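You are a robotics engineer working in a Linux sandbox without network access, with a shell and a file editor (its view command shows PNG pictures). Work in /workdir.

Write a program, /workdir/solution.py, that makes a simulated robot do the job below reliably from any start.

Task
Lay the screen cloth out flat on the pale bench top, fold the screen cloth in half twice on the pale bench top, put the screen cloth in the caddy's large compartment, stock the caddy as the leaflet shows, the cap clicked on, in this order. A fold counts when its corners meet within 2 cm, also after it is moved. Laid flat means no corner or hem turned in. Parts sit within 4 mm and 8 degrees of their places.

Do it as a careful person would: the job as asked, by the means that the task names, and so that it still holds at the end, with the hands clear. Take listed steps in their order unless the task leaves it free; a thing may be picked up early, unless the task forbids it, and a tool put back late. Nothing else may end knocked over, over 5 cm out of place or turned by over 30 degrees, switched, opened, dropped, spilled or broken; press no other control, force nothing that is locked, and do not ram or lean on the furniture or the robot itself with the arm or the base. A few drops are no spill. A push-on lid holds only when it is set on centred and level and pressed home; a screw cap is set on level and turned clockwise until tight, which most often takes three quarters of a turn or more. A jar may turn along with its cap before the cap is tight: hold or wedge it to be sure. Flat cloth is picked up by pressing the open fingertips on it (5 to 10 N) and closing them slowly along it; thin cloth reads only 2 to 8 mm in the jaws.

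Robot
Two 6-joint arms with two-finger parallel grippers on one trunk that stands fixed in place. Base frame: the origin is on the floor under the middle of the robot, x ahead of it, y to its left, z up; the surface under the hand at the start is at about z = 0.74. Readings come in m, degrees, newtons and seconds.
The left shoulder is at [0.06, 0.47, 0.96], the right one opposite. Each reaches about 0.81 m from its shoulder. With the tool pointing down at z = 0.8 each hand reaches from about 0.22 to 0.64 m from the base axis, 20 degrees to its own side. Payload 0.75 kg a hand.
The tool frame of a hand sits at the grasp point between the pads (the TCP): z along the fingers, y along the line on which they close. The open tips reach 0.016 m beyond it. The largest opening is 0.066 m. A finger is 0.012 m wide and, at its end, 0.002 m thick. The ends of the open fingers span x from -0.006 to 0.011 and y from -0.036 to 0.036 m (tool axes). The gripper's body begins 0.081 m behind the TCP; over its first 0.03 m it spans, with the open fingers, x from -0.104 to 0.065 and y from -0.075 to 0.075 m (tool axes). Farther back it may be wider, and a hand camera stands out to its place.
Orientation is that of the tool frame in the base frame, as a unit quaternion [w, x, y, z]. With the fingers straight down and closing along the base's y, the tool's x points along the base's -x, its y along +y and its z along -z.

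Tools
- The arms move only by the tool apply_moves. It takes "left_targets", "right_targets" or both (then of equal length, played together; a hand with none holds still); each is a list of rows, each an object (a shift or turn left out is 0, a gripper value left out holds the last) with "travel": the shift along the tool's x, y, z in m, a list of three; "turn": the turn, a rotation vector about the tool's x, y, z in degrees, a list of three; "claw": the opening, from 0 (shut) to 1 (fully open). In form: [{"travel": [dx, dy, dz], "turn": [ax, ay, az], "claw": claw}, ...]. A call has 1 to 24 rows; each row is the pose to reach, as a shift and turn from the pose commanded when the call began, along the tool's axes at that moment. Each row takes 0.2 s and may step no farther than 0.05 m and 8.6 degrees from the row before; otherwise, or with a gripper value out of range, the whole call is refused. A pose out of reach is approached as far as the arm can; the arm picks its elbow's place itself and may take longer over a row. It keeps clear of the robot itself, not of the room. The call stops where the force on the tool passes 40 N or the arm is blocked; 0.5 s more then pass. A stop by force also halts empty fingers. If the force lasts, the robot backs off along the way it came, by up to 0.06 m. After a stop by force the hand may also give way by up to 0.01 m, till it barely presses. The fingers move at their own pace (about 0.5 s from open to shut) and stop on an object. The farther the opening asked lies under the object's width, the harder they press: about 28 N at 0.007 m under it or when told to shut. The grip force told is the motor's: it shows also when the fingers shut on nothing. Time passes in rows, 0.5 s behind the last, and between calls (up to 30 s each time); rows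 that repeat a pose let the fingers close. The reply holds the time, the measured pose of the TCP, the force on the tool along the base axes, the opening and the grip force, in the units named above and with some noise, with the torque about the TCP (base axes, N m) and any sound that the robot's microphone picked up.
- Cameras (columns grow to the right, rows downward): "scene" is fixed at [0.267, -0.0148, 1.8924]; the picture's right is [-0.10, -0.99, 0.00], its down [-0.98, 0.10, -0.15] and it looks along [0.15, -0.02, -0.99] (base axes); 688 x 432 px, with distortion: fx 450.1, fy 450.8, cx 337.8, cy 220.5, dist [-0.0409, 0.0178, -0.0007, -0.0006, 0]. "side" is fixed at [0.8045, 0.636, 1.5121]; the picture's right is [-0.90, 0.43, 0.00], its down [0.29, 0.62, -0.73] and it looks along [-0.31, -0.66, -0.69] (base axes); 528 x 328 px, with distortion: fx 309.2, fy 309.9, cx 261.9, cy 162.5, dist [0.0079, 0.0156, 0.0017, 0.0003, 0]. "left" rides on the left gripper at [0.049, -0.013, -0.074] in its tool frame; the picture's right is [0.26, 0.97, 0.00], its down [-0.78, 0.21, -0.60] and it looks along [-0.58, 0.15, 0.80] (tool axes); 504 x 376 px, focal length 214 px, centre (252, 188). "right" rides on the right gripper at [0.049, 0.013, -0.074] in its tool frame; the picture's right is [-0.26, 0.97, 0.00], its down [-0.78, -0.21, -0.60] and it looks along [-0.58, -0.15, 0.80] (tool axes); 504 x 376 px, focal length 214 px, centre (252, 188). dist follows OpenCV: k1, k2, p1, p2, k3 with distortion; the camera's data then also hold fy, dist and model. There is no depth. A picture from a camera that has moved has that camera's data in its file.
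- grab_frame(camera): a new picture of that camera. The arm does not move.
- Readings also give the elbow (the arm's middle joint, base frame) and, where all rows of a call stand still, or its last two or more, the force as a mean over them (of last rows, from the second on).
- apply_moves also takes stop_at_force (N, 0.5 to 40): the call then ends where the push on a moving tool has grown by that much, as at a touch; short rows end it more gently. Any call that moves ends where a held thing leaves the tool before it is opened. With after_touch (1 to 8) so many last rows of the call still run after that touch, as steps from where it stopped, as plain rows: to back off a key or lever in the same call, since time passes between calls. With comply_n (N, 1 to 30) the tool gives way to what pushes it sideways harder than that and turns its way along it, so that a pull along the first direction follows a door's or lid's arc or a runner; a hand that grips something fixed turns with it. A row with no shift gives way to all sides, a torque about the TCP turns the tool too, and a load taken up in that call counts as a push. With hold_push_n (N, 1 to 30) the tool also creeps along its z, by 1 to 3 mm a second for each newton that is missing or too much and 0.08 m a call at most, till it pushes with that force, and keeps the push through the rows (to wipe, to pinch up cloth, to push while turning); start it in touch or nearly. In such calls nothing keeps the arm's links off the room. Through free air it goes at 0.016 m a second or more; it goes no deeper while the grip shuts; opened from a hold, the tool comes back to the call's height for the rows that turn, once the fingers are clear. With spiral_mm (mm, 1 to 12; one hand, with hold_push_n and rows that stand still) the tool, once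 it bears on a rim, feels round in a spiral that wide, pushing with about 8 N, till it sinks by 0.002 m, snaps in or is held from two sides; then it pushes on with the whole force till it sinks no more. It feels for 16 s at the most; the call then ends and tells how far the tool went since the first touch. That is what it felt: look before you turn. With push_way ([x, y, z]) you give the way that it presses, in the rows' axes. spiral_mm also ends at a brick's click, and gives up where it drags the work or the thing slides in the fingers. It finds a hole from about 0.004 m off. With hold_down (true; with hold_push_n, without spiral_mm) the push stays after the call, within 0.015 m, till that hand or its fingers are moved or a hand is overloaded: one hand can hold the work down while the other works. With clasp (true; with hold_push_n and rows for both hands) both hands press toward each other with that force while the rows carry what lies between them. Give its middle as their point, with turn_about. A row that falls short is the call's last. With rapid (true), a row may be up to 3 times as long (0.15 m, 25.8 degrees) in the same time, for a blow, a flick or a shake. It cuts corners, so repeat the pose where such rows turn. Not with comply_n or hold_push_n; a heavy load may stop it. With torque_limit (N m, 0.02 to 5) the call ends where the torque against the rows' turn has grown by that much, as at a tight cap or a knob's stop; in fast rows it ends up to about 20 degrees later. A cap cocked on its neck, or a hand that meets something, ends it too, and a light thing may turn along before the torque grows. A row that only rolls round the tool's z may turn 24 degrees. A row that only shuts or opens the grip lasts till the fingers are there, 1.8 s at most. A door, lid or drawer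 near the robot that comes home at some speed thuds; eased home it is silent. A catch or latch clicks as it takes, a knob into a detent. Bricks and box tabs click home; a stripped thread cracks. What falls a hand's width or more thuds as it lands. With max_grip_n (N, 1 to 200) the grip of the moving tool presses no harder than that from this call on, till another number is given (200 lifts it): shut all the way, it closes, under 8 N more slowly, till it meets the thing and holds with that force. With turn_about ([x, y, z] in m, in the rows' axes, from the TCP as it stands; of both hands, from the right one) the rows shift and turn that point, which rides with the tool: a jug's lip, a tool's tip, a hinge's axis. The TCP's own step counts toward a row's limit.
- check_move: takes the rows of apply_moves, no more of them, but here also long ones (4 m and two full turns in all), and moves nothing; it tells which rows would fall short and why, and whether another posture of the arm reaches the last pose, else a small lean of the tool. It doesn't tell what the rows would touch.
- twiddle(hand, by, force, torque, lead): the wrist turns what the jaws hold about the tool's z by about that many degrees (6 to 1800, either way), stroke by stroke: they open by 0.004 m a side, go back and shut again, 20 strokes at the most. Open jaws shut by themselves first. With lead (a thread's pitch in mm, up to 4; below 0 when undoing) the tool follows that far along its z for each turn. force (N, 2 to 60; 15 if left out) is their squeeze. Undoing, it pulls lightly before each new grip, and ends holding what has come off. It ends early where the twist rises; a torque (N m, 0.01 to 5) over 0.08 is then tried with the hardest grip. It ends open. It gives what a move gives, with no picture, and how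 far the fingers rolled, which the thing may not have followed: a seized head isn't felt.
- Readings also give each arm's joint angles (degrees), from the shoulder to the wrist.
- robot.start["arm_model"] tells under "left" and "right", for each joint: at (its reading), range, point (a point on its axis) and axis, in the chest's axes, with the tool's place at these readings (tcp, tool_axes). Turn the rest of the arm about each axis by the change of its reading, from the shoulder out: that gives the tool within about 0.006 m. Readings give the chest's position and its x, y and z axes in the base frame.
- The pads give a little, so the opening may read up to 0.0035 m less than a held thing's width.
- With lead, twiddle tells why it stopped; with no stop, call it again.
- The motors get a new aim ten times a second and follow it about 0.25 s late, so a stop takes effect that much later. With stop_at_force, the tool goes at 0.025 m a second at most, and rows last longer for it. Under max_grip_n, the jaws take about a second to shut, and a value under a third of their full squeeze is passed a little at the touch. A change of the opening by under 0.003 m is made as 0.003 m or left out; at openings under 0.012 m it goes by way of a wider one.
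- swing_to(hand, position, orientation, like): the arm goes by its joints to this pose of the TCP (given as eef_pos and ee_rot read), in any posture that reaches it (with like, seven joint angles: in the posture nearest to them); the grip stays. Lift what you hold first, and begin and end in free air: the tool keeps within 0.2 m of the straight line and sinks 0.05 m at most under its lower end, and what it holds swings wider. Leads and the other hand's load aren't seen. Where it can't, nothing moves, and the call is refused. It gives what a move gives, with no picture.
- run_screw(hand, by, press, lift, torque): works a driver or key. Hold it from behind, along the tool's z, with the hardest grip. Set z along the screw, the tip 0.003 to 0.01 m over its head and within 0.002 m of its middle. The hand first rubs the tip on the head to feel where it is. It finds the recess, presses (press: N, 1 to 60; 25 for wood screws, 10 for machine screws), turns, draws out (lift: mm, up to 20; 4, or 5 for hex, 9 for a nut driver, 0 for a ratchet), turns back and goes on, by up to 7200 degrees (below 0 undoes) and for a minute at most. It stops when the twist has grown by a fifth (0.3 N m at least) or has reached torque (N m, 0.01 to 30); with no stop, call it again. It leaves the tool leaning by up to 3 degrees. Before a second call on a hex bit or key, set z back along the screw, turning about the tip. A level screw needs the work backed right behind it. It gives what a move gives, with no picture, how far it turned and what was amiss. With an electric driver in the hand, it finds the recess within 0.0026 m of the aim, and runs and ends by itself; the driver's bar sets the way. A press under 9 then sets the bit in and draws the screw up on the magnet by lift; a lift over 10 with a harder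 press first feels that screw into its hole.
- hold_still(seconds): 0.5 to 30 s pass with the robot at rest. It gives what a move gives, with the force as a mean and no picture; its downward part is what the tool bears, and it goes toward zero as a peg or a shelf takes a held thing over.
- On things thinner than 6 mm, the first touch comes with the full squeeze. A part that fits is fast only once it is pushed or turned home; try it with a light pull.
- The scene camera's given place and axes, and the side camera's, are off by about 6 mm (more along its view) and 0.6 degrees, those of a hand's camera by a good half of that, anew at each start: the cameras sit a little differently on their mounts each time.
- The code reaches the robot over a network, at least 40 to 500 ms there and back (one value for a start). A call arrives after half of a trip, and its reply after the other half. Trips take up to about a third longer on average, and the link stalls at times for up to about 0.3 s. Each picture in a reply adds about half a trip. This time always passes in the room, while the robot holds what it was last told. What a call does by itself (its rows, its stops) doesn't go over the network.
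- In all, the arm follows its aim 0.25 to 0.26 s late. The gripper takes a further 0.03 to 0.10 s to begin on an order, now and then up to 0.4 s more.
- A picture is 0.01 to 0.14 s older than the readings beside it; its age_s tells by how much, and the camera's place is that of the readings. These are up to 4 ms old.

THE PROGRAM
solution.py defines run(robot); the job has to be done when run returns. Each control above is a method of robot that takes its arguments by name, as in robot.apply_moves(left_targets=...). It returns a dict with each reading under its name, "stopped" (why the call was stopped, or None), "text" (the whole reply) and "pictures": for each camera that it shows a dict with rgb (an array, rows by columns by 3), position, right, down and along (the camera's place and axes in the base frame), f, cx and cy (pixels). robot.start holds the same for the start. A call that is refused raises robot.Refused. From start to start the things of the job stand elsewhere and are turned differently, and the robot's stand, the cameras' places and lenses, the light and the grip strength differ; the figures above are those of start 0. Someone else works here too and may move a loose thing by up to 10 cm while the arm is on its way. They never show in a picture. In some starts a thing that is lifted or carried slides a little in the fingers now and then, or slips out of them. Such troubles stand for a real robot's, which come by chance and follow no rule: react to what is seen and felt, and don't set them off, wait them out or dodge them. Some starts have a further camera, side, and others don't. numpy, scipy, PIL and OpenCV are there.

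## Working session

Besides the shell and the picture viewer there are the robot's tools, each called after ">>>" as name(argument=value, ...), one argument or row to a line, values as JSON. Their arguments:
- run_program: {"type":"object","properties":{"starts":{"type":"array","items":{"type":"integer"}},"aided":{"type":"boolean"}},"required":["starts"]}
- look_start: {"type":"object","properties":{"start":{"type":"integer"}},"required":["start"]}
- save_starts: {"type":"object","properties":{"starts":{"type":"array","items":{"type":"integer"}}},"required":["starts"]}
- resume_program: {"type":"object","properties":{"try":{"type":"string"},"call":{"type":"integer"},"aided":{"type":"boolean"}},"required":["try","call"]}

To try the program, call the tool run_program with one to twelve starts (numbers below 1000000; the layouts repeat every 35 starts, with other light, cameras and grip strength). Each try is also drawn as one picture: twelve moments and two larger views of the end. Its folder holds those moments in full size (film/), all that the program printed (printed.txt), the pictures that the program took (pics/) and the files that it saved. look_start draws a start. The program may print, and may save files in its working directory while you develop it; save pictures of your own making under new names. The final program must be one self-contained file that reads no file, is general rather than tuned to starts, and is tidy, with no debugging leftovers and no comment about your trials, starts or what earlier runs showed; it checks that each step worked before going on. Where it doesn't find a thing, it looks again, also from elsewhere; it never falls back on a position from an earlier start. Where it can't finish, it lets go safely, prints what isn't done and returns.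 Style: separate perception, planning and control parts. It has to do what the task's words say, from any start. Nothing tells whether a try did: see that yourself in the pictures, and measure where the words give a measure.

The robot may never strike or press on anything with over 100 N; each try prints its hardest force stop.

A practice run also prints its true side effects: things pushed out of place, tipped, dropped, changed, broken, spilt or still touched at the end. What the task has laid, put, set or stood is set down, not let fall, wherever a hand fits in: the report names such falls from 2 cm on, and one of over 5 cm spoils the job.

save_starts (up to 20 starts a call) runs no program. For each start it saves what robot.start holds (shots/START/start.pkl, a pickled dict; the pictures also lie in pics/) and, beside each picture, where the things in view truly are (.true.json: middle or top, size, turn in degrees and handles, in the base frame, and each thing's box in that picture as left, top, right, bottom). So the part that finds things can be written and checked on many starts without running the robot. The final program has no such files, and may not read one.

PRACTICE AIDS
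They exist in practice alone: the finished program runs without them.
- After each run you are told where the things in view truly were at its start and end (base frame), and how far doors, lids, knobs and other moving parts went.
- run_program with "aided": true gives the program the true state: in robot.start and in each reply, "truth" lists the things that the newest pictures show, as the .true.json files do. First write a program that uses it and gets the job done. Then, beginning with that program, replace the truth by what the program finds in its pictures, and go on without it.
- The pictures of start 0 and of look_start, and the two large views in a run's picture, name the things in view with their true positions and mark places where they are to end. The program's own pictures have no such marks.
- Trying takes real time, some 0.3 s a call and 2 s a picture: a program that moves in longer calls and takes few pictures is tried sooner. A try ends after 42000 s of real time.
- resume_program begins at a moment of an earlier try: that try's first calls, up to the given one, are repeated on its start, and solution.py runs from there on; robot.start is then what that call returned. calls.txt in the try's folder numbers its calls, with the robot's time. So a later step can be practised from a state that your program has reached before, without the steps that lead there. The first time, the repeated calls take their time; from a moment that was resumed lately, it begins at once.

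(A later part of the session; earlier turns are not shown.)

```bash
cd /workdir; cat src/30_plan_base.py src/31_plan_hands.py src/24_bench.py
```

```text
# ======================================================================================
# Planning: reach, room and ways through free air
# ======================================================================================

JOINT_LIMITS = np.array([[-165, 165], [-98, 67.5], [20, 170], [-120, 120], [12, 120], [-168, 168]])
SAFE_Z = BENCH_Z + 0.16           # empty fingertips at this height pass over all that stands near


def reach_left(errors, pose):
    """How many degrees the tightest joint has to spare at a pose; negative out of reach."""
    joints = errors.motor_angles(pose)
    return float(min((joints - JOINT_LIMITS[:, 0]).min(), (JOINT_LIMITS[:, 1] - joints).min()))


def ball_box(low, high, radius):
    """Balls (x, y, z, radius) that fill a box."""
    ticks = [np.linspace(a + radius, b - radius, int(np.ceil((b - a) / radius / 1.3))) for a, b in zip(low, high)]
    return np.array([[*centre, radius * 1.1] for centre in itertools.product(*ticks)])


HAND_BALLS = np.vstack([ball_box([-0.042, -0.075, -0.125], [0.042, 0.075, -0.081], 0.02),
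                        ball_box([-0.04, -0.04, -0.2], [0.04, 0.04, -0.125], 0.035),
                        ball_box([-0.116, -0.026, -0.145], [-0.04, 0.026, -0.085], 0.025),
                        ball_box([0.03, -0.03, -0.11], [0.068, 0.03, -0.066], 0.018), [[0, 0, -HAND, 0.042]]])


def hand_balls(pose, opening):
    """The hand as balls (x, y, z, radius) in the base frame. The fingers taper towards their tips."""
    rise = np.array([0.002, 0.008, 0.015, 0.024, 0.035, 0.048, 0.063, 0.08])
    radius = 0.002 + 0.19 * rise
    fingers = [np.c_[TIP[0] + edge * 0.004 + 0 * rise, sign * (opening / 2 + radius), TIP[2] - rise, radius]
               for sign in (-1, 1) for edge in (-1, 1)]
    balls = np.vstack([*fingers, HAND_BALLS])
    return np.c_[pose.point(balls[:, :3]), balls[:, 3]]


def arm_balls(side, pose, opening=FULL_OPENING):
    joints, wrist = inverse(side, pose), pose.place - HAND * pose.axes[:, 2]
    elbow = SHOULDER[side] + rot_z(MIRROR[side] * joints[0]) @ rot_y(joints[1]) @ UPPER_ARM
    return np.vstack([hand_balls(pose, opening), np.c_[np.linspace(wrist, elbow, 7), np.full(7, 0.042)]])


def arms_apart(poses):
    left, right = (arm_balls(side, poses[side]) for side in SIDES)
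    return float((cdist(left[:, :3], right[:, :3]) - left[:, 3:] - right[:, 3]).min())


def clearance(balls, solids):
    """The least distance between the balls and the solids, as far as it is under 0.03."""
    low, high = (balls[:, :3] - balls[:, 3:]).min(0), (balls[:, :3] + balls[:, 3:]).max(0)
    middle, extent = (low + high)[:2] / 2, length(high[:2] - low[:2]) / 2
    near = [solid for solid in solids if solid.top > low[2] - 0.03
            and np.hypot(*(solid.middle[:2] - middle)) < extent + np.hypot(*solid.half) + solid.radius + 0.03]
    return min([float((solid.distance(balls[:, :3]) - balls[:, 3]).min()) for solid in near], default=0.03)


def polar_pose(side, azimuth, reach, z, lean=0.0, twist=0.0):
    """A pose at an azimuth (towards the robot's middle) and a reach from the shoulder."""
    yaw = MIRROR[side] * azimuth
    return Pose(at_height(SHOULDER[side][:2] + reach * direction(yaw), z),
                hand_axes(yaw, lean) @ rot_z(-MIRROR[side] * twist))


def stowed(side):
    """Over the robot's own base, where the hand hides nothing of the bench."""
    return polar_pose(side, 88, 0.24, 1.04)


def paths_apart(paths):
    """The least distance between the arms as they follow their paths row by row."""
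    count = max(len(path) for path in paths.values())
    return min(arms_apart({side: path[min(row, len(path) - 1)] for side, path in paths.items()}) for row in range(count))


def transit(starts, goals, speed):
    """Paths that take the hands to their goals, one waiting for the other where they would meet."""
    paths = {side: around(side, starts[side], goals[side], speed) if side in goals else [starts[side]] for side in SIDES}
    options = [paths] + [{**paths, side: [starts[side]] * wait + paths[side]} for wait in (4, 8, 16, 32) for side in goals]
    for option in options:
        if paths_apart(option) > 0.015:
            return {side: option[side] for side in goals}
    return None


# ======================================================================================
# Planning: pinches, and ways for one or two hands that hold the cloth
# ======================================================================================

PINCH_OPENING = 0.035
ROW_STEP = 0.03
WRIST_REACH = 0.592


def lean_to_reach(side, tips, hand=HAND + TIP[2], reach=WRIST_REACH):
    """How far the fingers must lean away from the shoulder to bring their tips to these points; 180 out of reach."""
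    way = np.asarray(tips) - SHOULDER[side]
    share = (length(way) ** 2 + hand ** 2 - reach ** 2) / (2 * hand * length(way))
    lean = np.degrees(np.arctan2(way[..., 2], length(way[..., :2])) + np.arcsin(np.clip(share, -1, 1)))
    return np.where(share < 0.99, lean, 180.0)


def reaching(errors, tip, yaw, tilt=0.0, roll=0.0):
    """A pose with the fingers tilted towards the heading yaw and rolled to the right of it,
    and leaning outwards no more than they must; or None."""
    radial = rot_z(heading(tip - SHOULDER[errors.side]))
    axes = radial.T @ hand_axes(yaw, tilt) @ rot_x(roll)
    out, across, up = axes[:, 2] * (HAND + TIP[2])
    least = lean_to_reach(errors.side, tip, np.hypot(out, up), np.sqrt(WRIST_REACH ** 2 - across ** 2))
    for lean in np.arange(max(least - np.degrees(np.arctan2(out, -up)), 0), 95, 2.0):
        pose = Pose.with_tip(tip, radial @ rot_y(-lean) @ axes)
        if reach_left(errors, pose) > 1.5:
            return pose
    return None


def level_tilt(side, tip, yaw):
    """The least tilt with which level fingertips reach a point; 0 if there is none."""
    tilts = np.array(sorted(range(-32, 42, 2), key=abs))
    wrists = [Pose.with_tip(tip, hand_axes(yaw, tilt)).point([0, 0, -HAND]) for tilt in tilts]
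    return float(tilts[np.argmax(length(np.array(wrists) - SHOULDER[side]) < WRIST_REACH)])


def filled_in(keys, turning=6.0):
    """Rows from key to key; a key is x, y, z, a heading, and anything else that changes evenly."""
    keys = np.array(keys, float)
    counts = np.maximum(length(np.diff(keys[:, :3], axis=0)) / ROW_STEP, abs(np.diff(keys[:, 3])) / turning).astype(int) + 1
    return np.vstack([np.linspace(a, b, count + 1)[1:] for a, b, count in zip(keys, keys[1:], counts)])


def hand_path(errors, rows):
    """Poses for rows of x, y, z, yaw, tilt and perhaps roll; None if one is out of reach."""
    path = []
    for row in rows:
        path.append(reaching(errors, np.array(row[:3]), *row[3:]))
        if path[-1] is None:
            return None
    return path


def bar_tip(side, key):
    """Where a hand's tips are for a key of the bar: the middle, heading and length of the line from left to right."""
    return np.r_[key[:2] + MIRROR[side] * key[4] / 2 * direction(key[3]), key[2]]


def bar_paths(errors, keys, twists, tilts=(0, 0)):
    """Poses of both hands for keys of the bar. Near the bench they tilt further, if that keeps the fingertips level."""
    paths = {}
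    low = np.array(keys)[:, 2] < BENCH_Z + 0.05
    level = [max([tilt] + [level_tilt(side, bar_tip(side, key), key[3] + twists[side]) for key in np.array(keys)[low]], key=abs)
             for side, tilt in zip(SIDES, tilts)]
    rows = filled_in(np.c_[keys, np.where(low[:, None], level, tilts)])
    for i, side in enumerate(SIDES):
        paths[side] = hand_path(errors[side], [[*bar_tip(side, row), row[3] + twists[side], row[5 + i]] for row in rows])
        if paths[side] is None:
            return None
    return paths


def paths_clear(paths, solids, margin=0.003):
    """Whether there are paths, and hands with shut fingers keep clear of each other and of the solids on them."""
    if paths is None or None in paths.values():
        return False
    some = {side: path[::-2] for side, path in paths.items()}
    return (all(clearance(hand_balls(pose, 0.004), solids) > margin for path in some.values() for pose in path)
            and (len(some) == 1 or paths_apart(some) > 0.008))


@dataclass
class Spot:
    """A place on the cloth to pinch. The fingers raise a ridge with this heading, give or take the slack."""
    place: np.ndarray
    ridge: float
    slack: float = 30.0
    opening: float = PINCH_OPENING
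    floor: float = BENCH_Z


@dataclass
class Pinch:
    """A way to pinch a spot with both fingertips on the bench."""
    place: np.ndarray
    yaw: float
    tilt: float
    opening: float
    cost: float = 0.0
    floor: float = BENCH_Z
    roll: float = 0.0

    def above(self, height):
        """The pose with the fingertips' lowest edge so high over the floor."""
        lowest = 0.005 * abs(np.sin(np.radians(self.tilt)))
        return Pose.with_tip(at_height(self.place, self.floor + height + lowest), hand_axes(self.yaw, self.tilt) @ rot_x(self.roll))

    def dipping(self, way, angle):
        """The same with the hand rolled, so that the finger on the side of the heading way is the lower."""
        return replace(self, roll=angle * np.sign(wrap(way - self.yaw)))

    def key(self, height):
        return [*self.place, self.floor + height, self.yaw, self.tilt]

    def hovering(self, errors):
        return reaching(errors, at_height(self.place, SAFE_Z), self.yaw, self.tilt)

    def possible(self, errors, solids):
        return (all(reach_left(errors, self.above(height)) > 1 for height in (-0.004, 0.035))
                and self.hovering(errors) is not None
                and all(clearance(hand_balls(self.above(height), self.opening + 0.004), solids) > 0.003
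                        for height in (0, 0.03, 0.07)))


def pinches(errors, spot, solids):
    """The ways for one hand to pinch a spot, best first."""
    found, radial = [], heading(spot.place - SHOULDER[errors.side][:2])
    if lean_to_reach(errors.side, at_height(spot.place, BENCH_Z)) > 42:
        return found
    for flip, off in itertools.product((0, 180), np.arange(-90, 90, 15.0)):
        yaw = radial + wrap(spot.ridge + flip + off - radial)
        least = level_tilt(errors.side, at_height(spot.place, BENCH_Z), yaw)
        for tilt in (least + np.copysign(more, least) for more in (0, 12, 24)) if abs(off) <= spot.slack else ():
            cost = (off / 40) ** 2 + (tilt / 35) ** 2 + ((yaw - radial) / 200) ** 2
            option = Pinch(spot.place, yaw, tilt, spot.opening, cost, spot.floor)
            if abs(tilt) < 42 and option.possible(errors, solids):
                found.append(option)
                break
    return sorted(found, key=lambda option: option.cost)


def both_fit(errors, grips):
    """Whether the hands can come to their pinches together."""
    over = {side: grip.hovering(errors[side]) for side, grip in grips.items()}
    return (min(arms_apart(over), arms_apart({side: grip.above(0) for side, grip in grips.items()})) > 0.016
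            and transit({side: stowed(side) for side in SIDES}, over, 0.25) is not None)


def pinch_pairs(errors, spots, solids):
    """The ways to pinch two spots, the first with the left hand, best first."""
    left = pinches(errors["left"], spots[0], solids)
    right = pinches(errors["right"], spots[1], solids) if left else []
    for pair in sorted(itertools.product(left, right), key=lambda pair: pair[0].cost + pair[1].cost):
        if both_fit(errors, dict(zip(SIDES, pair))):
            yield dict(zip(SIDES, pair))


def bar_between(grips, height=0.0):
    """The key of the bar between two pinches, and each hand's yaw against it."""
    left, right = (grips[side].place for side in SIDES)
    way = -90 + wrap(heading(right - left) + 90)
    return np.r_[(left + right) / 2, BENCH_Z + height, way, length(right - left)], {side: grips[side].yaw - way for side in SIDES}


def room_at(bench, places):
    """How far places on the bench are from its edges and from the things on it."""
    solids = [bench.tray, bench.caddy, *bench.standing()]
    return np.min([solid.beside(places) - 0.06 * (solid.top > CARRY_Z) for solid in solids]
                  + [places[..., 0] - bench.corner[0] + 0.005, bench.corner[0] + 0.46 - places[..., 0]], axis=0)


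def over_work_area(errors, bench, z):
    place = bench.work_area().middle / 2 + [0.18, 0.01 - 0.05 * MIRROR[errors.side]]
    return reaching(errors, at_height(place, z), heading(place - SHOULDER[errors.side][:2]))


def paying_out(hang, end=0.008):
    """Ways back from the end, and heights, along which a hanging cloth first grazes the bench and is then paid out."""
    return [(hang + 0.04, hang + 0.012), (hang - 0.025, hang - 0.02), (0.42 * hang, max(0.55 * hang, end + 0.03)), (0.0, end)]


@dataclass
class Trail:
    """How a hanging cloth is to be laid down behind the fingertips."""
    steps: list             # the fingertips' ways back from the end, and their heights
    shape: list             # the cloth's outline about the end: ahead, to the left
    ways: dict              # the headings in which the fingertips may travel, each with a cost
    rate: object = None     # gives further costs for ends and a heading, if it matters where the cloth lies

    def keys(self, end, way, *rest):
        return np.array([[*(end - back * direction(way)), BENCH_Z + height, *rest] for back, height in self.steps])

    def sites(self, bench, sides, gap=0.0):
        """Costs, ends and headings, best first."""
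        grid = Grid(bench.place(0.02, 0.84), bench.place(0.42, 0.26), 0.0125)
        ends, sites = grid.xy.reshape(-1, 2), []
        outline = resampled(np.array(self.shape), 0.03)
        for way, cost in self.ways.items():
            room = room_at(bench, ends[:, None] + outline @ rot_z(way)[:2, :2].T).min(1)
            cost = cost + (self.rate(ends, way) if self.rate else 0) + (np.maximum(0.022 - room, 0) / 0.012) ** 2
            for side, (back, height) in itertools.product(sides, (self.steps[0], (0, 0.008))):
                tips = ends - back * direction(way) + [0, -MIRROR[side] * gap / 2] @ rot_z(wrap(way, 180))[:2, :2].T
                lean = np.maximum(lean_to_reach(side, at_height(tips, BENCH_Z + height)), 0)
                cost = cost + (lean / (25 if back == 0 else 60)) ** 2 + 50 * (lean > (42 if back == 0 else 90))
                cost = cost + (np.maximum(tips[:, 0] - bench.corner[0] - 0.44, 0) / 0.01) ** 2 + (np.maximum(0.23 - tips[:, 0], 0) / 0.02) ** 2
            sites += [(cost[i], ends[i], way) for i in np.argsort(cost)[:40:5]]
        return sorted(sites, key=lambda site: site[0])


# ======================================================================================
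# Perception: the caddy's sockets, and what is known of the bench
# ======================================================================================

BENCH_WIDTH, WIDTH_IN_USE = 1.24, 1.06      # leads lie along the right end
LINING = 0.004                    # the floors of the tray and the caddy lie this high above the bench
TRAY = Solid(np.zeros(2), BENCH_Z + 0.018, half=(0.04, 0.125))
CADDY = Solid(np.zeros(2), BENCH_Z + 0.036, half=(0.14, 0.106))
COMPARTMENT = Solid(np.array([-0.036, 0.0]), BENCH_Z + LINING, half=(0.1, 0.101))
SOCKETS = {     # from left to right as the leaflet has them: place in the caddy, height and middle radius of the rim
    BOTTLE: ((0.103, 0.0762), 0.0357, 0.021), BRUSH: ((0.103, 0.0282), 0.0357, 0.0103),
    TUBE: ((0.103, -0.0148), 0.0357, 0.0155), BULB: ((0.103, -0.072), 0.0252, 0.0175)}
TRUNK = [Solid(np.zeros(2), 0.843, half=(0.16, 0.284)), Solid(np.zeros(2), 0.808, half=(0.189, 0.5)),
         *(Solid(SHOULDER[side][:2], 0.885, 0.121) for side in SIDES)]      # what the arms keep clear of by themselves
COLLAR = 0.103                    # the height on the bottle of the collar over which the cap goes
CAP_SEAT = 0.0925                 # the height on the bottle of the cap's lower edge when it is on


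def rim_points(caddy, part, wider=0.0):
    place, height, radius = SOCKETS[part]
    circle = np.array([direction(angle) for angle in range(0, 360, 8)])
    return at_height(caddy.place(place) + (radius + wider) * circle, BENCH_Z + height + caddy.top - CADDY.top)


def rim_in_view(view, caddy, part):
    """Which points of a socket's rim the picture shows."""
    pixels = view.project(rim_points(caddy, part))
    return view.inside(pixels, 3) & (sample(view.hidden, pixels) == 0)


def fit_sockets(view, caddy, part, empty):
    """The caddy moved to where the empty sockets' rims shine, one of them best; and how clearly that one shows.
    Where several rims are in view, their spacing also tells how far below the camera they are."""
    shade, middle = np.log(blur(view.rgb.mean(2), 0.6) + 4), rim_points(caddy, part).mean(0)
    slope = (middle - view.pose.place)[:2] / (middle - view.pose.place)[2]

    def moved(x, y, rise=0.0, turn=0.0):
        place = middle[:2] + [x, y] + rise * slope + rot_z(turn)[:2, :2] @ (caddy.middle - middle[:2])
        return replace(caddy, middle=place, top=caddy.top + rise, yaw=caddy.yaw + turn)

    def shine(box, which):
        hole, inner, outer, beside = (sample(shade, view.project(rim_points(box, which, wider)))
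                                      for wider in (-0.0022, -0.0008, 0.0008, 0.0022))
        steps = (inner - hole).clip(-0.1, 0.3) + (outer - beside).clip(-0.1, 0.3)
        return (steps * rim_in_view(view, box, which)).mean()

    all_shine = lambda x: sum(shine(moved(*x), which) for which in [part, *empty])
    fit = max(itertools.product(np.arange(-0.015, 0.0151, 0.0015), repeat=2), key=all_shine)
    fit = climb(lambda x: shine(moved(*x), part), fit, [0.001, 0.001])
    if sum(rim_in_view(view, moved(*fit), which).mean() > 0.6 for which in empty) > 1:
        rises = np.arange(-0.006, 0.0061, 0.002) + CADDY.top - caddy.top
        fit = climb(all_shine, max(([*fit, rise, turn] for rise in rises for turn in (-1, 0, 1)), key=all_shine), [0.0005, 0.0005, 0.001, 0.5])
    return moved(*fit), shine(moved(*fit), part)


class Bench:
    """What is known of the bench top and the things on it."""

    def __init__(self, scene):
        self.corner = find_bench_corner(scene)
        self.tray = self.caddy = self.cloth = None
        self.fold_faces = None                              # the direction from the cloth's middle to its last fold
        self.berth = 0.045                                  # how far the parts are kept from the cloth
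        self.loose, self.seated = {}, []
        self.failed = {part: [] for part in PARTS}          # the ways to handle each part that have not worked
        self.update(scene)

    def place(self, back, right):
        """The point so far behind the bench's front edge and so far from its left edge."""
        return self.corner + [back, -right]

    def floor_at(self, places):
        """The height on which a part would rest; 0 off the part of the bench that is in use."""
        places = np.asarray(places)[..., :2]
        in_use = (abs(places - self.place(0.23, WIDTH_IN_USE / 2)) < [0.23, WIDTH_IN_USE / 2]).all(-1)
        lined = sum(box.beside(places) < 0 for box in (self.tray, self.caddy) if box)
        return in_use * (BENCH_Z + LINING * lined)

    def compartment(self):
        return replace(COMPARTMENT, middle=self.caddy.place(COMPARTMENT.middle), yaw=self.caddy.yaw)

    def seat(self, part):
        """The part in its place in the caddy."""
        foot = at_height(self.caddy.place(SOCKETS[BOTTLE if part is CAP else part][0]), BENCH_Z + LINING + self.caddy.top - CADDY.top)
        return Sighting(part, foot + (part is CAP) * CAP_SEAT * UP, UP)

    def without_seated(self, view, but=None):
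        for part in self.seated:
            view = view if part is but else hide(view, self.seat(part), margin=4)
        return view

    def in_seat(self, view, part):
        """The part, if a picture from close by shows it in its place."""
        seat = self.seat(part)
        seen = fit_seated(self.without_seated(view, but=part) if part is not CAP else view, seat, CADDY.top)
        log('in_seat', part.name, mm(seen.middle - seat.middle), 'tilt %.1f score %.2f' % (seen.tilt, seen.score), true_part(RIG[0], part))  #D
        shot(view, 'seat', seen.pieces())  #D
        return seen if seen.score > 0.42 and length(seen.middle - seat.middle) < 0.007 and seen.tilt < 7 else None

    def work_area(self, margin=0.0):
        """The part of the bench that the work on the cloth needs."""
        return Solid(self.place(0.25, 0.68), 0, margin, (0.3, 0.34))

    def in_the_way(self):
        """The loose parts that stand in the work area or by the cloth."""
        near_cloth = lambda sighting: self.cloth is not None and self.cloth.depth(sighting.balls()).max() > -self.berth
        return [part for part, sighting in self.loose.items() if (part is not BRUSH or not self.tray.beside(sighting.foot) < 0)
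                and (self.work_area().beside(sighting.middle) < 0 or near_cloth(sighting))]

    def note_caddy(self, caddy):
        self.caddy = replace(caddy, yaw=wrap(caddy.yaw, 180))

    def update_boxes(self, view, only_missing=False):
        """Look for the caddy and the tray. The slim brush is too faint from afar, but its ring is on the tray."""
        tray, caddy = find_box(view, TRAY, "tray", self.floor_at), find_box(view, CADDY, "grey", self.floor_at)
        is_news = lambda seen, known: seen and (not known or not only_missing and length(seen.middle - known.middle) > 0.012)
        if is_news(caddy, self.caddy):
            self.note_caddy(caddy)
        if is_news(tray, self.tray):
            if not self.tray or BRUSH in self.loose and length(self.loose[BRUSH].foot[:2] - self.tray.middle) < 0.02:
                self.loose[BRUSH] = resting(BRUSH, tray.middle, BENCH_Z + LINING)
            self.tray = tray

    def update(self, scene):
        """Take in a picture of the scene camera."""
        self.update_boxes(scene)
        self.scene = scene  #D
        self.cloth = see_cloth(scene, self.floor_at)
        wanted = [part for part in PARTS if part is not BRUSH and part not in self.seated]
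        self.loose.update(find_parts(self.without_seated(scene), self.floor_at, wanted, self.loose, least=0.2))

    def update_from_hand(self, view, part):
        """Look for a part in a picture of a hand's camera."""
        wanted = [other for other in ([BOTTLE] if part is CAP else []) + [part] if other not in self.seated]
        found = find_parts(self.without_seated(view), self.floor_at, wanted, self.loose, least=0.33)
        for q, f in found.items(): log('hand sees', q.name, mm(f.foot), 'tilt %.0f col %.2f crisp %.2f' % (f.tilt, f.score, crispness(view, f, 2)), true_part(RIG[0], q))  #D
        self.loose.update(found)
        return found.get(part)

    def fixtures(self):
        """The robot's trunk, the leaflet that leans away at the back, the wall on the right, and the leads."""
        back = [Solid(self.place(depth + 0.3, BENCH_WIDTH / 2), BENCH_Z + top, half=(0.3, BENCH_WIDTH / 2))
                for depth, top in ((0.475, 0.07), (0.51, 0.15), (0.55, 0.3))]
        return TRUNK + back + [Solid(self.place(0.3, BENCH_WIDTH + 0.3), 2.0, half=(1.0, 0.3)),
                               Solid(self.place(0.45, 1.15), BENCH_Z + 0.012, half=(0.21, 0.07))]

    def caddy_solids(self):
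        caddy = self.caddy
        return caddy.hollow(BENCH_Z + LINING) + [Solid(caddy.place((0.0655, 0)), caddy.top, 0.0015, (0, caddy.half[1]), caddy.yaw)] + [
            Solid(caddy.place(place), BENCH_Z + height, radius + 0.001) for place, height, radius in SOCKETS.values()]

    def standing(self, without=()):
        sightings = [sighting for sighting in (*self.loose.values(), *map(self.seat, self.seated)) if sighting.part not in without]
        return [solid for sighting in sightings for solid in sighting.solids()]

    def solids(self, without=()):
        return self.fixtures() + self.tray.hollow(BENCH_Z + LINING) + self.caddy_solids() + self.standing(without)
```

```bash
cd /workdir; cat dev/dbg.py; cat dev/x5.py dev/t22.py; cat dev/build.py
```

```text
import pickle, time, os, traceback
from PIL import Image
np.set_printoptions(precision=4, suppress=True, linewidth=250)
T0=time.time(); NP=[0]; RIG=[None]; TRUTH={}
def mm(a): return np.round(1000*np.asarray(a,float),1).tolist()
def log(*a):
    r=RIG[0]
    with open('log.txt','a') as f: print('[%d t%.0f]'%(r.robot.n,r.reply['t']) if r else '',*a,file=f)
def thing(rig,name): return TRUTH.get(name)
def true_part(rig,part):
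    t=TRUTH.get(part.name)
    return 'TRUE(%s foot %.1f tilt %s%s)'%(mm(t['centre'][:2]),1000*t['foot_top_z'][0],t['tilt'],'' if t['n']==rig.robot.n else ' old') if t else 'TRUE?'
def shot(view,tag,pieces=(),k=1):
    im=np.ascontiguousarray(np.clip(view.rgb,0,255).astype(np.uint8))
    for P,c in pieces: cv2.polylines(im,[cv2.convexHull((view.project(P).clip(-2000,2000)*16).astype(np.int32))],True,(255,0,255),1,cv2.LINE_AA,4)
    Image.fromarray(im).save('s%03d_%s.jpg'%(RIG[0].robot.n,tag),quality=92)
def pack(v): return dict(rgb=np.clip(v.rgb+0.5,0,255).astype(np.uint8),place=v.pose.place,axes=v.pose.axes,focal=v.focal,centre=v.centre,dist=v.distortion,hidden=v.hidden)
def state(rig):
    return dict(scene=(rig.scene_pose.place,rig.scene_pose.axes),arms={s:dict(e=a.errors.values,cmd=(a.command.place,a.command.axes),aim=a.aim,way=a.way,trim=a.trim,opening=a.opening) for s,a in rig.arms.items()})
def load_state(rig,name):
    d=pickle.load(open(name,'rb')); rig.scene_pose=Pose(*d['scene'])
    for s,a in rig.arms.items():
        v=d['arms'][s]; a.errors.values=v['e']; a.command=Pose(*v['cmd']); a.aim=v['aim']; a.way=v['way']; a.trim=v['trim']; a.opening=v['opening']; a.in_step=True
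    rig.robot.n=d['n']; return d
class Counted:
    def __init__(s,robot,base=0): s._r=robot; s.n=base; s.start=robot.start; s.Refused=robot.Refused; s.note(robot.start)
    def note(s,r):
        for t in r.get('truth') or []: TRUTH[t['name']]={**t,'n':s.n}
    def __getattr__(s,k):
        f=getattr(s._r,k)
        def g(**kw):
            r=f(**kw); s.n+=1; s.note(r); L=r['text'].split('\n'); i=[j for j,l in enumerate(L) if l.startswith('chest axes')]
            note=[l for l in L[i[0]+1:] if not l.startswith('stops so far')] if i else []
            if note or r.get('stopped'): log('NOTE',k,' | '.join(note)[:400],'STOPPED',r.get('stopped'),{a:b for a,b in r.items() if 'sound' in a or 'hear' in a})
            return r
        return g
def begin(robot,path=None):
    rig=RIG[0]=Rig(Counted(robot))
    if path: rig.extra=load_state(rig,'/workdir/runs/'+path)
    return rig
def checkpoint(rig,name,**extra):
    rig.take(rig.robot.hold_still(seconds=0.5))
    pickle.dump({**state(rig),'n':rig.robot.n,**extra},open(name+'.pkl','wb')); log('CHECKPOINT',name,'real %.0f'%(time.time()-T0))
def top_view(view,marks=(),lo=(0.2,-0.6),hi=(0.75,0.5),cell=0.0015,outline=None):
    g=Grid(np.array(lo),np.array(hi),cell); im=np.clip(cv2.remap(view.rgb.astype(np.float32),g.pixels(view),None,cv2.INTER_CUBIC),0,255).astype(np.uint8)
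    if outline is not None: cv2.polylines(im,[(g.index(outline.points)[:,::-1]*16).astype(np.int32)],True,(0,0,255),1,cv2.LINE_AA,4)
    for k,m in enumerate(marks):
        p=tuple(int(v) for v in g.index(np.array(m))[::-1]); cv2.circle(im,p,3,(255,0,0),1); cv2.putText(im,str(k),(p[0]+4,p[1]-4),0,.4,(255,0,0),1)
    return im
def top(rig,tag,view=None,extra=(),**kw):
    view=view or rig.look('scene'); c=TRUTH.get('screen cloth') or {}
    Image.fromarray(top_view(view,list(c.get('own_corners',[]))+list(extra),**kw)).save('s%03d_%s_top.jpg'%(rig.robot.n,tag),quality=92)
    return view
def keep(view,tag,h=None):
    rig=RIG[0]; d=dict(view=pack(view),truth={k:v for k,v in TRUTH.items()},n=rig.robot.n)
    if h is not None:
        hand=h.arm.pose; g=h.held.carried(h.grip,hand)
        d.update(part=h.part.name,side=h.side,hand=(hand.place,hand.axes),guess=(g.foot,g.axis),width=h.arm.width,seated=[p.name for p in h.bench.seated],caddy=(h.bench.caddy.middle,h.bench.caddy.yaw))
    pickle.dump(d,open('k%03d_%s.pkl'%(rig.robot.n,tag),'wb'))
def tc():
    t=TRUTH.get('screen cloth'); return np.array(t['own_corners'])
def clog(tag):
    t=TRUTH.get('screen cloth')
    if t: C=tc(); log(tag,'corners',np.round(C*1000).astype(int).tolist(),'gaps',np.round(1000*length(C[:,None]-C[None])[np.triu_indices(4,1)]).astype(int).tolist(),'open',t['lies_open'],'top',t['top_z'],'' if t['n']==RIG[0].robot.n else 'old')
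def csnap(scene,bench,tag,extra=()):
    rig=RIG[0]; o=bench.cloth; clog(tag)
    if o is None: return
    l,b=o.sides(); log(tag,'area %.3f'%(o.area/CLOTH_SIDE**2),'sides',mm(l),'bulge',mm(b),'miss',mm(-o.depth(o.full_corners())),'FLAT' if lies_flat(o) else '')
    top(rig,tag,scene,lo=bench.place(-0.02,1.04),hi=bench.place(0.46,0.08),cell=0.0016)
    pickle.dump(dict(view=pack(scene),outline=o.points,truth=dict(TRUTH),held=np.array(extra),corner=bench.corner,tray=(bench.tray.middle,bench.tray.yaw),caddy=(bench.caddy.middle,bench.caddy.yaw)),open('c%03d_%s.pkl'%(rig.robot.n,tag),'wb'))
FILM=[]
def film(rig,tag,cams):
    if tag in FILM:
        for c in cams:
            try: shot(rig.look(c),tag+'_'+c[0])
            except rig.robot.Refused: pass
        clog(tag)
def rejoin(robot,path,n):
    rig=begin(robot,path); rig.robot.n=n
    for s in SIDES: rig.arms[s].lost_command(); rig.arms[s].opening=rig.arms[s].width; rig.resume(s)
    return rig
SNAPS=itertools.count()
def stage_hook(rig,bench,k): checkpoint(rig,'st%d_%d'%(k,rig.robot.n+1),faces=bench.fold_faces)
def layers(bench,order):
    C=tc()*1000; m,inw=bench.cloth.side_facing(bench.fold_faces); m=m*1000; rt=np.array([inw[1],-inw[0]])
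    log('LAYERS u',np.round((C[order,:2]-m)@inw).astype(int),'v',np.round((C[order,:2]-m)@rt).astype(int),'z',np.round(C[order,2]-740).astype(int),'max %.0f'%length(C[:,None]-C[None]).max(),'top',TRUTH['screen cloth']['top_z'],'share %.2f'%(4*bench.cloth.share),mm(bench.cloth.box()))
def layer_order():
    C=tc(); r=np.argsort(C[:,1]); R=sorted(r[:2],key=lambda i:C[i,2]); L=sorted(r[2:],key=lambda i:C[i,2]); return [R[1],R[0],L[0],L[1]]
def mid_hook(bench): pass
def peek(rig,bench,way,tag):
    F=bench.cloth.full_corners(); k=(F@direction(way)).argmax(); c=F[k]; out=unit(unit(c-F[k-1])+unit(c-F[(k+1)%4]))
    side=min(SIDES,key=lambda s:abs(wrap(heading(c-SHOULDER[s][:2])-heading(out)))); E=rig.errors[side]
    rig.fetch(side,reaching(E,at_height(c-0.06*out,SAFE_Z),heading(out),30),FULL_OPENING)
    for t,h,d in ((30,0.04,0.02),(45,0.04,0.04),(52,0.035,0.055)):
        p=reaching(E,at_height(c-d*out,BENCH_Z+h),heading(out),t)
        if p is None or clearance(hand_balls(p,FULL_OPENING),bench.solids())<0.003: log('no peek',t); continue
        rig.move(side,p); v=rig.look(side); shot(v,'peek_%s%d'%(tag,t))
        pickle.dump(dict(view=pack(v),truth=dict(TRUTH),outline=bench.cloth.points,corner=c,out=out,scene=rig.scene_pose.place),open('p%03d_%s%d.pkl'%(rig.robot.n,tag,t),'wb'))
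    rig.stow(side)
FILM+=['ridge']
def clog(tag):
    if ORD[0] is not None and tag[0]!='f': tr(tag)
def mid_hook(bench): layers(bench,ORD[0])
def run(robot):
    rig=begin(robot,ST)
    try:
        bench=Bench(rig.look('scene',2)); bench.fold_faces=rig.extra['faces']; setup(bench); tr('start')
        if PEEK:
            for w in (135,-135): peek(rig,bench,heading(bench.fold_faces)+w,'f1')
        fold_again(rig,bench); look_at_cloth(rig,bench); layers(bench,ORD[0]); log(lies_folded(bench.cloth,2))
        if PEEK: peek(rig,bench,heading(bench.fold_faces)+135,'f2')
    except Exception: log(traceback.format_exc())
    log('real',time.time()-T0)
import glob,sys,os
def source(skip=()):
    return ''.join(open(f).read() for f in sorted(glob.glob('/workdir/src/*.py')))
if __name__=='__main__':
    s=source()
    if len(sys.argv)==1: pass
    open('/workdir/dev/lib.py','w').write(s)
    if 'final' in sys.argv: s=''.join(l for l in s.splitlines(True) if not l.rstrip().endswith('#D')); sys.argv.remove('final')
    for e in sys.argv[1:]: s+='\n\n'+open(e).read()
    open('/workdir/solution.py','w').write(s)
    compile(s,'solution.py','exec')
```

```bash
cd /workdir/dev; ls -t | head -20; ls ../runs/085*/p*.pkl ../runs/086*/p*.pkl; for f in $(ls -t a5*.py | head -3); do echo "== $f"; cat $f; done; cat t12.py; cat sum6.py
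```

```text
count
lib.py
t23.py
var.py
a48.py
t22.py
x5.py
a47.py
f2.py
t12.py
t21.py
a46.py
a45.py
a44.py
t20.py
a43.py
t19.py
x4.py
t18.py
a42.py
../runs/085_start43/p260_f152.pkl
../runs/085_start43/p265_f130.pkl
../runs/085_start43/p267_f145.pkl
../runs/085_start43/p269_f152.pkl
../runs/085_start43/p309_f230.pkl
../runs/086_start43/p260_f152.pkl
../runs/086_start43/p265_f130.pkl
../runs/086_start43/p267_f145.pkl
../runs/086_start43/p269_f152.pkl
== a5.py
from kd import *
import time
for s in sys.argv[1:]:
  for d in kept('033_start%s/k*.pkl'%s):
    if 'part' not in d or 'grip' in d['f']: continue
    g=Sighting(PN[d['part']],*d['guess']); h=Pose(*d['hand']); t0=time.time(); f=fit_held(d['view'],g,h); T=d['truth'][d['part']]
    c=np.array(T['centre']); 
    print(d['f'],d['part'][-5:],d['side'][0],'guess-true',((g.middle-c)*1000).round(1),'fit-true',((f.middle-c)*1000).round(1),'tilt %.1f %.1f true %s'%(g.tilt,f.tilt,T['tilt']),'score %.2f'%f.score,'t %.1f'%(time.time()-t0))
class Enough(Exception): pass
FILM+=['ridge']; CAP_T=2000
ORDER=[None]
def f1(rig,bench):
    for w in (45,-45):
        F=bench.cloth.full_corners(); c=F[(F@direction(w)).argmax()]
        if plan:=plan_stroke(rig.errors,bench,c): stroke(rig,*plan); log('DID k',mm(c)); look_at_cloth(rig,bench)
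    pull_out_pleats(rig,bench); log('STEP lay2 True')
    grips=needed(plan_first_fold(rig.errors,bench))[0]; key,tw=bar_between(grips); F=tc()
    r=np.argsort(F[:,:2]@direction(key[3])); f=lambda i:F[i,:2]@direction(key[3]+90); o=sorted(r[:2],key=f)+sorted(r[2:],key=f)   # Lb Lt Rb Rt
    ORDER[0]=[o[3],o[2],o[0],o[1]]; fold_once(rig,bench)
def mid_hook(bench): layers(bench,ORDER[0])
def q(k):
    def g(bench):
        if LAST[0] is not bench.cloth: layers(bench,ORDER[0])
        LAST[0]=bench.cloth; return OLD[k][2](bench)
    return g
OLD=list(CLOTH_STEPS); LAST=[None]
for k in (1,2,3): CLOTH_STEPS[k]=(OLD[k][0],f1 if k==1 else OLD[k][1],q(k))
_spread=spread_once
def spread_once(rig,*a):
    if rig.reply['t']>CAP_T: raise Enough()
    return _spread(rig,*a)
_handle=handle
def handle(rig,*a):
    if rig.reply['t']>CAP_T+200: raise Enough()
    return _handle(rig,*a)
def run(robot):
    rig=begin(robot)
    try:
        bench=find_bench(rig,get_ready(rig)); checkpoint(rig,'ready')
        for part in PARTS: search(rig,bench,part)
        put_cloth_away(rig,bench,[])
        if rig.reply['t']<1200: log('AGAIN'); put_cloth_away(rig,bench,[])
        stock_caddy(rig,bench); log('ALL STOCKED')
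    except Exception: log(traceback.format_exc())
    log('real',time.time()-T0)
# whole history: sum6.py RUN [v]
import sys,glob,re
V=len(sys.argv)>2
for d in sorted(glob.glob('/workdir/runs/%s_start*'%sys.argv[1]),key=lambda s:int(s.split('start')[1])):
    out=[]; act=''; gap=[]
    if V and d.split('start')[1] not in sys.argv[2:] and sys.argv[2]!='v': continue
    for l in open(d+'/log.txt'):
        if re.match(r'\S*(Error|Trouble|Mishap)',l): out.append(l.strip()[:70])
        m=re.match(r'\[(\d+) t(\d+)\] (.*)',l)
        if not m: continue
        r=m[3]
        if r.startswith('DID'):
            w=r.split(); act+={'shallow':'S','deep':'D','strip':'1:','pull':'p','slide':'sl'}.get(w[1],w[1])+(w[2][0] if w[1] in('shallow','deep') else '')
        elif k:=re.match('MISHAP (fold it in half again|fold it in half|put it in the caddy) (.*)',r):
            if 'does not lie' not in k[2]: out.append('X%s(%s)'%({21:'F2',15:'F1',19:'C'}[len(k[1])],k[2][-28:]))
        elif r.startswith('MISHAP'): act+='X'
        elif (k:=re.match(r'f(\d+) area ([\d.]+) .*miss \[(.*)\] *(FLAT)?',r)):
            a=float(k[2])
            if V: out.append('%s%s%.0f%s%s'%('#%s:'%k[1] if int(k[1])%10==0 else '',act,100*a,'/%.0f'%max(map(float,k[3].split(','))) if a>0.9 else '','F' if k[4] else ''))
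            act=''
        elif r.startswith('LAYERS'): gap.append(re.search(r'max (\d+)',r)[1])
        elif k:=re.match(r'f\d+ corners .* gaps \[(.*)\] open',r): g=sorted(map(int,k[1].split(',')))
        elif k:=re.match('STEP (.*) (True|False)',r):
            n={'lay':'FLAT','put':'C'}.get(k[1][:3],'F2' if 'again' in k[1] else 'F1')
            out.append('%s@%s'%(n,m[2]) if n=='FLAT' else '%s%s%s'%(n,'+' if k[2]=='True' else '-',g[1] if n=='F1' else '>'.join(gap))); gap=[]
        elif r.startswith(('AGAIN','ALL STOCKED','END')): out.append(r[:60]+'@'+m[2])
    print(d.split('start')[1],'|',' '.join(out))
```

```bash
cd /workdir; cat src/33_plan_cloth.py
```

```text
# ======================================================================================
# Planning: spreading the cloth
# ======================================================================================

DEEP_INSET, DEEP_OPENING = 0.052, 0.045       # of pinches that leave the hem beyond them flat
HEM_GAP = CLOTH_SIDE - 0.024      # between two pinches at the ends of a hem
TOWARDS = {180 + turn: (turn / 25) ** 2 for turn in range(-40, 41, 10)}
AWAY = {turn: (turn / 25) ** 2 for turn in range(-40, 41, 10)}


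def tip_spot(cloth, tip, ridge, slack, inset=0.027):
    return Spot(cloth.points[tip] - inset * cloth.outward(tip), ridge, slack)


def hem_spots(cloth, tips, deeper):
    """Spots by two tips. At a square corner the pinch lies close to the side, clear of the hem between them."""
    ends = cloth.points[list(tips)]
    full = np.array([cloth.full_corner(tip) for tip in tips])
    ends = np.where(length(full - ends)[:, None] < 0.009, (full + ends) / 2, ends)
    along = unit(ends[1] - ends[0])
    inward = np.array([-along[1], along[0]]) * np.sign(np.cross(np.r_[along, 0], np.r_[cloth.middle - ends[0], 0])[2])
    spots = []
    for tip, end, way in zip(tips, ends, (along, -along)):
        spot, square = tip_spot(cloth, tip, heading(along), 75), end + (0.013 + deeper / 3) * way + (0.023 + deeper) * inward
        spots.append(replace(spot, place=square) if cloth.depth(square)[0] > 0.009 else spot)
    return spots


def tip_doubt(cloth, tip):
    """What speaks against a tip of the outline being one of the cloth's corners."""
    near, far = cloth.angles(0.018)[tip], cloth.angles(0.045)[tip]
    return (max(near - 105, 0) / 18) ** 2 + (max(far - 100, 0) / 22) ** 2


def tip_pairs(cloth, last_held):
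    """Pairs of tips with what speaks against them: the ends of a hem are best, opposite corners next."""
    pairs = []
    for tips in itertools.combinations(cloth.tips()[:8], 2):
        ends = cloth.points[list(tips)]
        span = length(ends[1] - ends[0])
        hem = ((span - 0.287) / (0.022 if span > 0.287 else 0.04)) ** 2 + min((cloth.bulge(*tips) / 0.025) ** 2, 2.5)
        diagonal = 3.5 + ((span - 0.4) / 0.07) ** 2 + 10 * (cloth.share > 0.62)
        held = (cdist(ends, last_held) < 0.06).any(1).sum()
        pairs.append((min(hem, diagonal) + sum(tip_doubt(cloth, tip) for tip in tips) + (0, 0.5, 8)[held], tips))
    return sorted(pairs, key=lambda pair: pair[0])


def plan_two_hands(errors, bench, last_held, deeper):
    """The best two pinches for stretching the cloth; or None. Deeper inside a corner they take its upper layer only."""
    cloth, solids = bench.cloth, bench.solids()
    best = (7.0 if cloth.share < 0.35 else 10.0 if cloth.share < 0.62 else 14.0, None)
    for cost, tips in tip_pairs(cloth, last_held):
        for order in (tips, tips[::-1]) if cost < best[0] else ():
            for grips in itertools.islice(pinch_pairs(errors, hem_spots(cloth, order, deeper), solids), 6):
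                total = cost + 0.3 * sum(grip.cost for grip in grips.values())
                if total < best[0] and paths_clear(raising_bar(errors, bench, grips)[0], solids):
                    best = total, grips
    log('pairs', [(round(float(c), 1), mm(cloth.points[t[0]]), mm(cloth.points[t[1]])) for c, t in tip_pairs(cloth, last_held)[:3]], 'best %.1f' % best[0])  #D
    return best[1]


def raising_bar(errors, bench, grips):
    """Paths that lift the cloth by two pinches and bring it before the robot, and the bar's key there."""
    key, twists = bar_between(grips, 0.035)
    top = np.array([bench.corner[0] / 2 + 0.31, bench.work_area().middle[1] / 2 + 0.05, BENCH_Z + 0.34, -90, key[4]])
    halfway = np.r_[0.6 * key[:2] + 0.2 * (bench.cloth.middle + top[:2]), BENCH_Z + 0.2, key[3:]]
    return bar_paths(errors, [key, halfway, top], twists), top


def plan_bar_lay(errors, bench, key, twists, trail, tilts=(0, 0)):
    """Paths that take a cloth that hangs from two hands down to the bench, and their heading; None if there are none."""
    best = np.inf, None
    for cost, end, way in trail.sites(bench, SIDES, key[4])[:30]:
        keys = trail.keys(end, way, wrap(way, 180) - 90, key[4])
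        over = np.r_[keys[0, :2], max(keys[0, 2], min(key[2], keys[0, 2] + 0.03)), keys[0, 3:]]
        last = bar_paths(errors, keys[[-1, -1]], twists, tilts) if cost < best[0] else None
        cost += sum((path[-1].axes[2, 1] / 0.08) ** 2 for path in last.values()) if last else np.inf
        if cost < best[0] and paths_clear(paths := bar_paths(errors, [key, over, *keys], twists, tilts), bench.solids()):
            best = cost, (paths, way)
            log('site', mm(end), way, 'cost %.1f' % cost)  #D
    return best[1]


def whole_hems(cloth, last_held):
    """The ends of the stretches of outline that look like whole hems, with what speaks against each; best first."""
    if cloth.share > 0.7:
        frame = cloth.frame()
        hems = [(frame[[k - 1, k]], 0.0) for k in range(4)]
    else:
        hems = [(cloth.points[list(tips)], 1 + sum(tip_doubt(cloth, tip) for tip in tips))
                for tips in itertools.combinations(cloth.tips()[:8], 2)]
    rated = []
    for ends, doubt in hems:
        doubt += ((length(ends[1] - ends[0]) - 0.29) / 0.015) ** 2 + ((np.minimum(cloth.depth(ends), 0) / 0.02) ** 2).sum()
        doubt += (abs(cloth.depth(np.linspace(*ends, 9)[2:-2])).max() / 0.012) ** 2
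        rated.append((doubt + 3.0 * (cdist(ends, last_held) < 0.09).any(1).all(), ends))
    return sorted(rated, key=lambda hem: hem[0])


def deep_spots(cloth, ends, tries):
    """Spots by the two sides, so far inside a hem that a flap of cloth is left beyond the fingers."""
    along = unit(ends[1] - ends[0])
    inward = unit(cloth.middle - ends[0] - along * (along @ (cloth.middle - ends[0])))
    spots = []
    for end, way in zip(ends, (along, -along)):
        places = end + (DEEP_INSET + 0.003 * tries) * inward + np.arange(-0.02, 0.06, 0.002)[:, None] * way
        inside = np.min([cloth.depth(places + off * inward) for off in (-0.02, 0, 0.02)], axis=0) > 0.015 + 0.004 * tries
        spots += [Spot(place, heading(along), 15, DEEP_OPENING) for place in places[inside][:1]]
    return spots


def plan_deep_hold(errors, bench, last_held, tries):
    """Pinches well inside a hem that lies out whole; or None."""
    best, solids = (5.0, None), bench.solids()
    for doubt, ends in whole_hems(bench.cloth, last_held):
        spots = deep_spots(bench.cloth, ends, tries) if doubt < best[0] else []
        for order in (spots, spots[::-1]) if len(spots) == 2 else ():
            for grips in itertools.islice(pinch_pairs(errors, order, solids), 6):
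                cost = doubt + 0.5 * sum(grip.cost for grip in grips.values())
                if cost < best[0] and paths_clear(raising_bar(errors, bench, grips)[0], solids):
                    best = cost, grips
    log('hems', [(round(float(c), 1), mm(e.mean(0))) for c, e in whole_hems(bench.cloth, last_held)[:4]], 'best %.1f' % best[0])  #D
    return best[1]


def presses_at(errors, bench, rim, inward, shift):
    """The ways for shut fingers to press on the cloth just inside a point of its rim and shift it, best first."""
    places = rim + np.arange(0.02, 0.1, 0.004)[:, None] * inward
    found, solids = [], bench.solids()
    for place in places[bench.cloth.depth(places) > 0.017][:7:3]:
        for turn in (0, -40, 40, -80, 80) if len(found) < 3 else ():
            yaw = heading(place - SHOULDER[errors.side][:2]) + turn
            tilt = max(level_tilt(errors.side, at_height(at, BENCH_Z - 0.005), yaw) for at in (place, place + shift))
            options = (Pinch(place, yaw, tilt + more, 0.0, ((tilt + more) / 30) ** 2 + (length(place - rim) / 0.04) ** 2 + (turn / 200) ** 2)
                       for more in (0, 15, -15))
            found += itertools.islice((press for press in options if press.possible(errors, solids)
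                                       and replace(press, place=place + shift).possible(errors, solids)), 1)
    return sorted(found, key=lambda press: press.cost)


def plan_draw(errors, bench, options):
    """The best of some options (cost, two points of the rim, the ways in from them, their shifts): its points,
    and the hands' presses and shifts; or None."""
    best = np.inf, None
    for (cost, *ends), order in itertools.product(sorted(options, key=lambda option: option[0]), (1, -1)):
        ways = [presses_at(errors[side], bench, *end) if cost < best[0] else [] for side, *end in zip(SIDES[::order], *ends)]
        for pair in itertools.product(*ways):
            total, presses = cost + pair[0].cost + pair[1].cost, dict(zip(SIDES[::order], pair))
            if total < best[0] and both_fit(errors, presses):
                best = total, (ends[0], presses, dict(zip(SIDES[::order], ends[2])))
    return best[1]


def slack_lines(cloth):
    """Lines across the cloth that are too short, each with its lack. A pull along the weave cannot do harm,
    but a diagonal must not be drawn longer than the weave allows, or it rises in a ridge."""
    frame, weave = cloth.frame(), cloth.weave()
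    spans = length(weave[:, :, 1] - weave[:, :, 0])
    diagonal = length(np.minimum(spans.max(1), CLOTH_SIDE - 0.002))
    lines = [(ends, CLOTH_SIDE - span) for ends, span in zip(weave.reshape(-1, 2, 2), spans.flat) if span < CLOTH_SIDE - 0.009]
    return lines + [(ends, min(lack, 0.06)) for ends in (frame[::2], frame[1::2]) if (lack := diagonal - length(ends[1] - ends[0])) > 0.006]


def plan_pull(errors, bench, in_vain):
    """How to pull the cloth taut along a slack line, unless such a line has been pulled in vain; or None."""
    options = []
    for (ends, lack), share in itertools.product(slack_lines(bench.cloth), (0.5, 0.3, 0.7, 0.1, 0.9)):
        inward = unit(ends[::-1] - ends)
        shifts = -inward * (lack * np.array([[share], [1 - share]]) + 0.01)
        cramped = ((np.maximum(0.02 - room_at(bench, ends + shifts), 0) / 0.015) ** 2).sum()
        if all(abs(inward[0] @ unit(other[1] - other[0])) < 0.9 for other in in_vain):
            options.append((cramped + abs(share - 0.5) - lack / 0.008, ends, inward, shifts))
    log('slack', [(mm(e.mean(0)), round(float(heading(e[1] - e[0]))), round(1000 * l)) for e, l in slack_lines(bench.cloth)])  #D
    return plan_draw(errors, bench, options)


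def pinning(grip, pin, outward, opening, lift):
    """The pose in which one fingertip is on the cloth at pin, and the other so far outwards and so high above it."""
    dip = np.degrees(np.arcsin(lift / opening))
    return replace(grip, place=pin + opening / 2 * outward).dipping(heading(-outward), dip).above(lift / 2)


def plan_stroke(errors, bench, corner):
    """How to take the curl out of a corner. One finger pins the cloth; the other sweeps out over the corner, comes down
    on its tip, and arches it the other way and back. Give the hand, its first grip, and its poses and openings; or None."""
    outward, solids = unit(corner - bench.cloth.middle), bench.solids()
    width = np.clip(0.004 - 2 * bench.cloth.depth(corner)[0], 0.034, 0.058)
    pin, options = corner - (width + 0.006) * outward, []
    openings = np.r_[0.006 + (width - 0.006) * eased(9), [width] * 4, np.interp(range(1, 12), (0, 5, 6, 11), (width, 0.012, 0.012, width))]
    lifts = np.r_[np.minimum(0.2 * openings[:9], 0.0065), np.linspace(0.005, 0, 3), [0] * 12]
    for side in SIDES:
        for grip in pinches(errors[side], Spot(pin + width / 2 * outward, heading(outward) + 90, 15, width), solids):
            start = replace(grip, place=pin + 0.003 * outward, opening=0.006).dipping(heading(-outward), 11.5)
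            if start.possible(errors[side], solids):
                options.append((side, start, [pinning(grip, pin, outward, *row) for row in zip(openings, lifts)], openings))
    return min(options, key=lambda option: option[1].cost, default=None)


def plan_slide(errors, bench):
    """How to draw a flat cloth by its leading hem to where it has more room; or None."""
    frame, options = bench.cloth.frame(), []
    room = lambda shift: min(room_at(bench, bench.cloth.points + shift).min(), 0.015)
    for k, turn, way in itertools.product(range(4), (-45, 0, 45), (0.015, 0.03, 0.045)):
        corners = frame[[k - 1, k]]
        ahead = direction(heading(corners.mean(0) - bench.cloth.middle) + turn)
        if room(way * ahead) > room(0) + 0.005:
            options.append(((0.015 - room(way * ahead)) / 0.002 + abs(turn) / 45 + way / 0.03,
                            corners, unit(bench.cloth.middle - corners), np.array([(way + 0.008) * ahead] * 2)))
    return plan_draw(errors, bench, options)


def sheet_shape(gap, hang, ahead=0.035):
    """The outline of a cloth that trails behind a bar: a triangle behind a long bar, else a rectangle."""
    half = gap / 2 + 0.012
    back = 0.03 if gap > 0.33 else half
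    return [(ahead, half), (-hang, back), (-hang, -back), (ahead, -half)]


def on_floor(bench, spot):
    """The spot, raised if it lies in the caddy or on the tray."""
    return replace(spot, floor=BENCH_Z + 2 * LINING * (bench.floor_at(spot.place) > BENCH_Z))


def inner_spots(bench):
    """Spots well inside a cloth whose tips no hand can get at."""
    cloth = bench.cloth
    places = np.vstack([cloth.middle, (cloth.middle + cloth.points[::len(cloth.points) // 6]) / 2])
    return [on_floor(bench, Spot(place, 0, 90, 0.045)) for place in places[(cloth.depth(places) > 0.015) & (bench.floor_at(places) > 0)]]


def plan_one_hand(errors, bench, last_held, tries):
    """A pinch at a tip, and a path that lets the cloth hang from it and lays it out as a strip; or None."""
    cloth, solids, options = bench.cloth, bench.solids(), []
    tips = cloth.tips(widest=170)
    for tip, side in itertools.product(tips[:8], SIDES):
        spot = on_floor(bench, tip_spot(cloth, tip, heading(cloth.outward(tip)), 60, 0.025 + 0.006 * min(tries, 3)))
        held_before = len(last_held) and length(last_held - spot.place).min() < 0.04
        merit = length(cloth.points[tip] - cloth.middle) / 0.05 - tip_doubt(cloth, tip) - 3 * held_before
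        options += [(0.3 * grip.cost - merit, side, grip) for grip in pinches(errors[side], spot, solids)[:3]]
    for spot, side in itertools.product(inner_spots(bench) if not options else (), SIDES):
        options += [(grip.cost, side, grip) for grip in pinches(errors[side], spot, solids)[:1]]
    hang = 0.385
    for _, side, grip in sorted(options, key=lambda option: option[0]):
        trail = Trail(paying_out(hang, 0.012), [(0.02, 0), (-0.25, 0.07), (-hang, 0), (-0.25, -0.07)],
                      {-MIRROR[side] * way: ((way - 70) / 25) ** 2 for way in range(30, 101, 10)})
        for _, end, way in trail.sites(bench, [side])[:12]:
            top = at_height(cloth.middle, BENCH_Z + hang + 0.13)
            yaw = heading(end - SHOULDER[side][:2]) if abs(wrap(grip.yaw - heading(top - SHOULDER[side]))) < 100 else grip.yaw
            keys = trail.keys(end, way, yaw, 0)
            rising = [grip.key(0.035), grip.key(0.09), [*(grip.place + top[:2]) / 2, BENCH_Z + 0.2, grip.yaw, 0], [*top, yaw, 0],
                      [*(keys[0, :2] + top[:2]) / 2, top[2] - 0.02, yaw, 0]]
            paths = {side: hand_path(errors[side], filled_in([*rising, *keys]))}
            if paths_clear(paths, solids):
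                log('strip', side, mm(grip.place), round(grip.yaw), grip.tilt, mm(end), way)  #D
                return {side: grip}, paths
    return None
```

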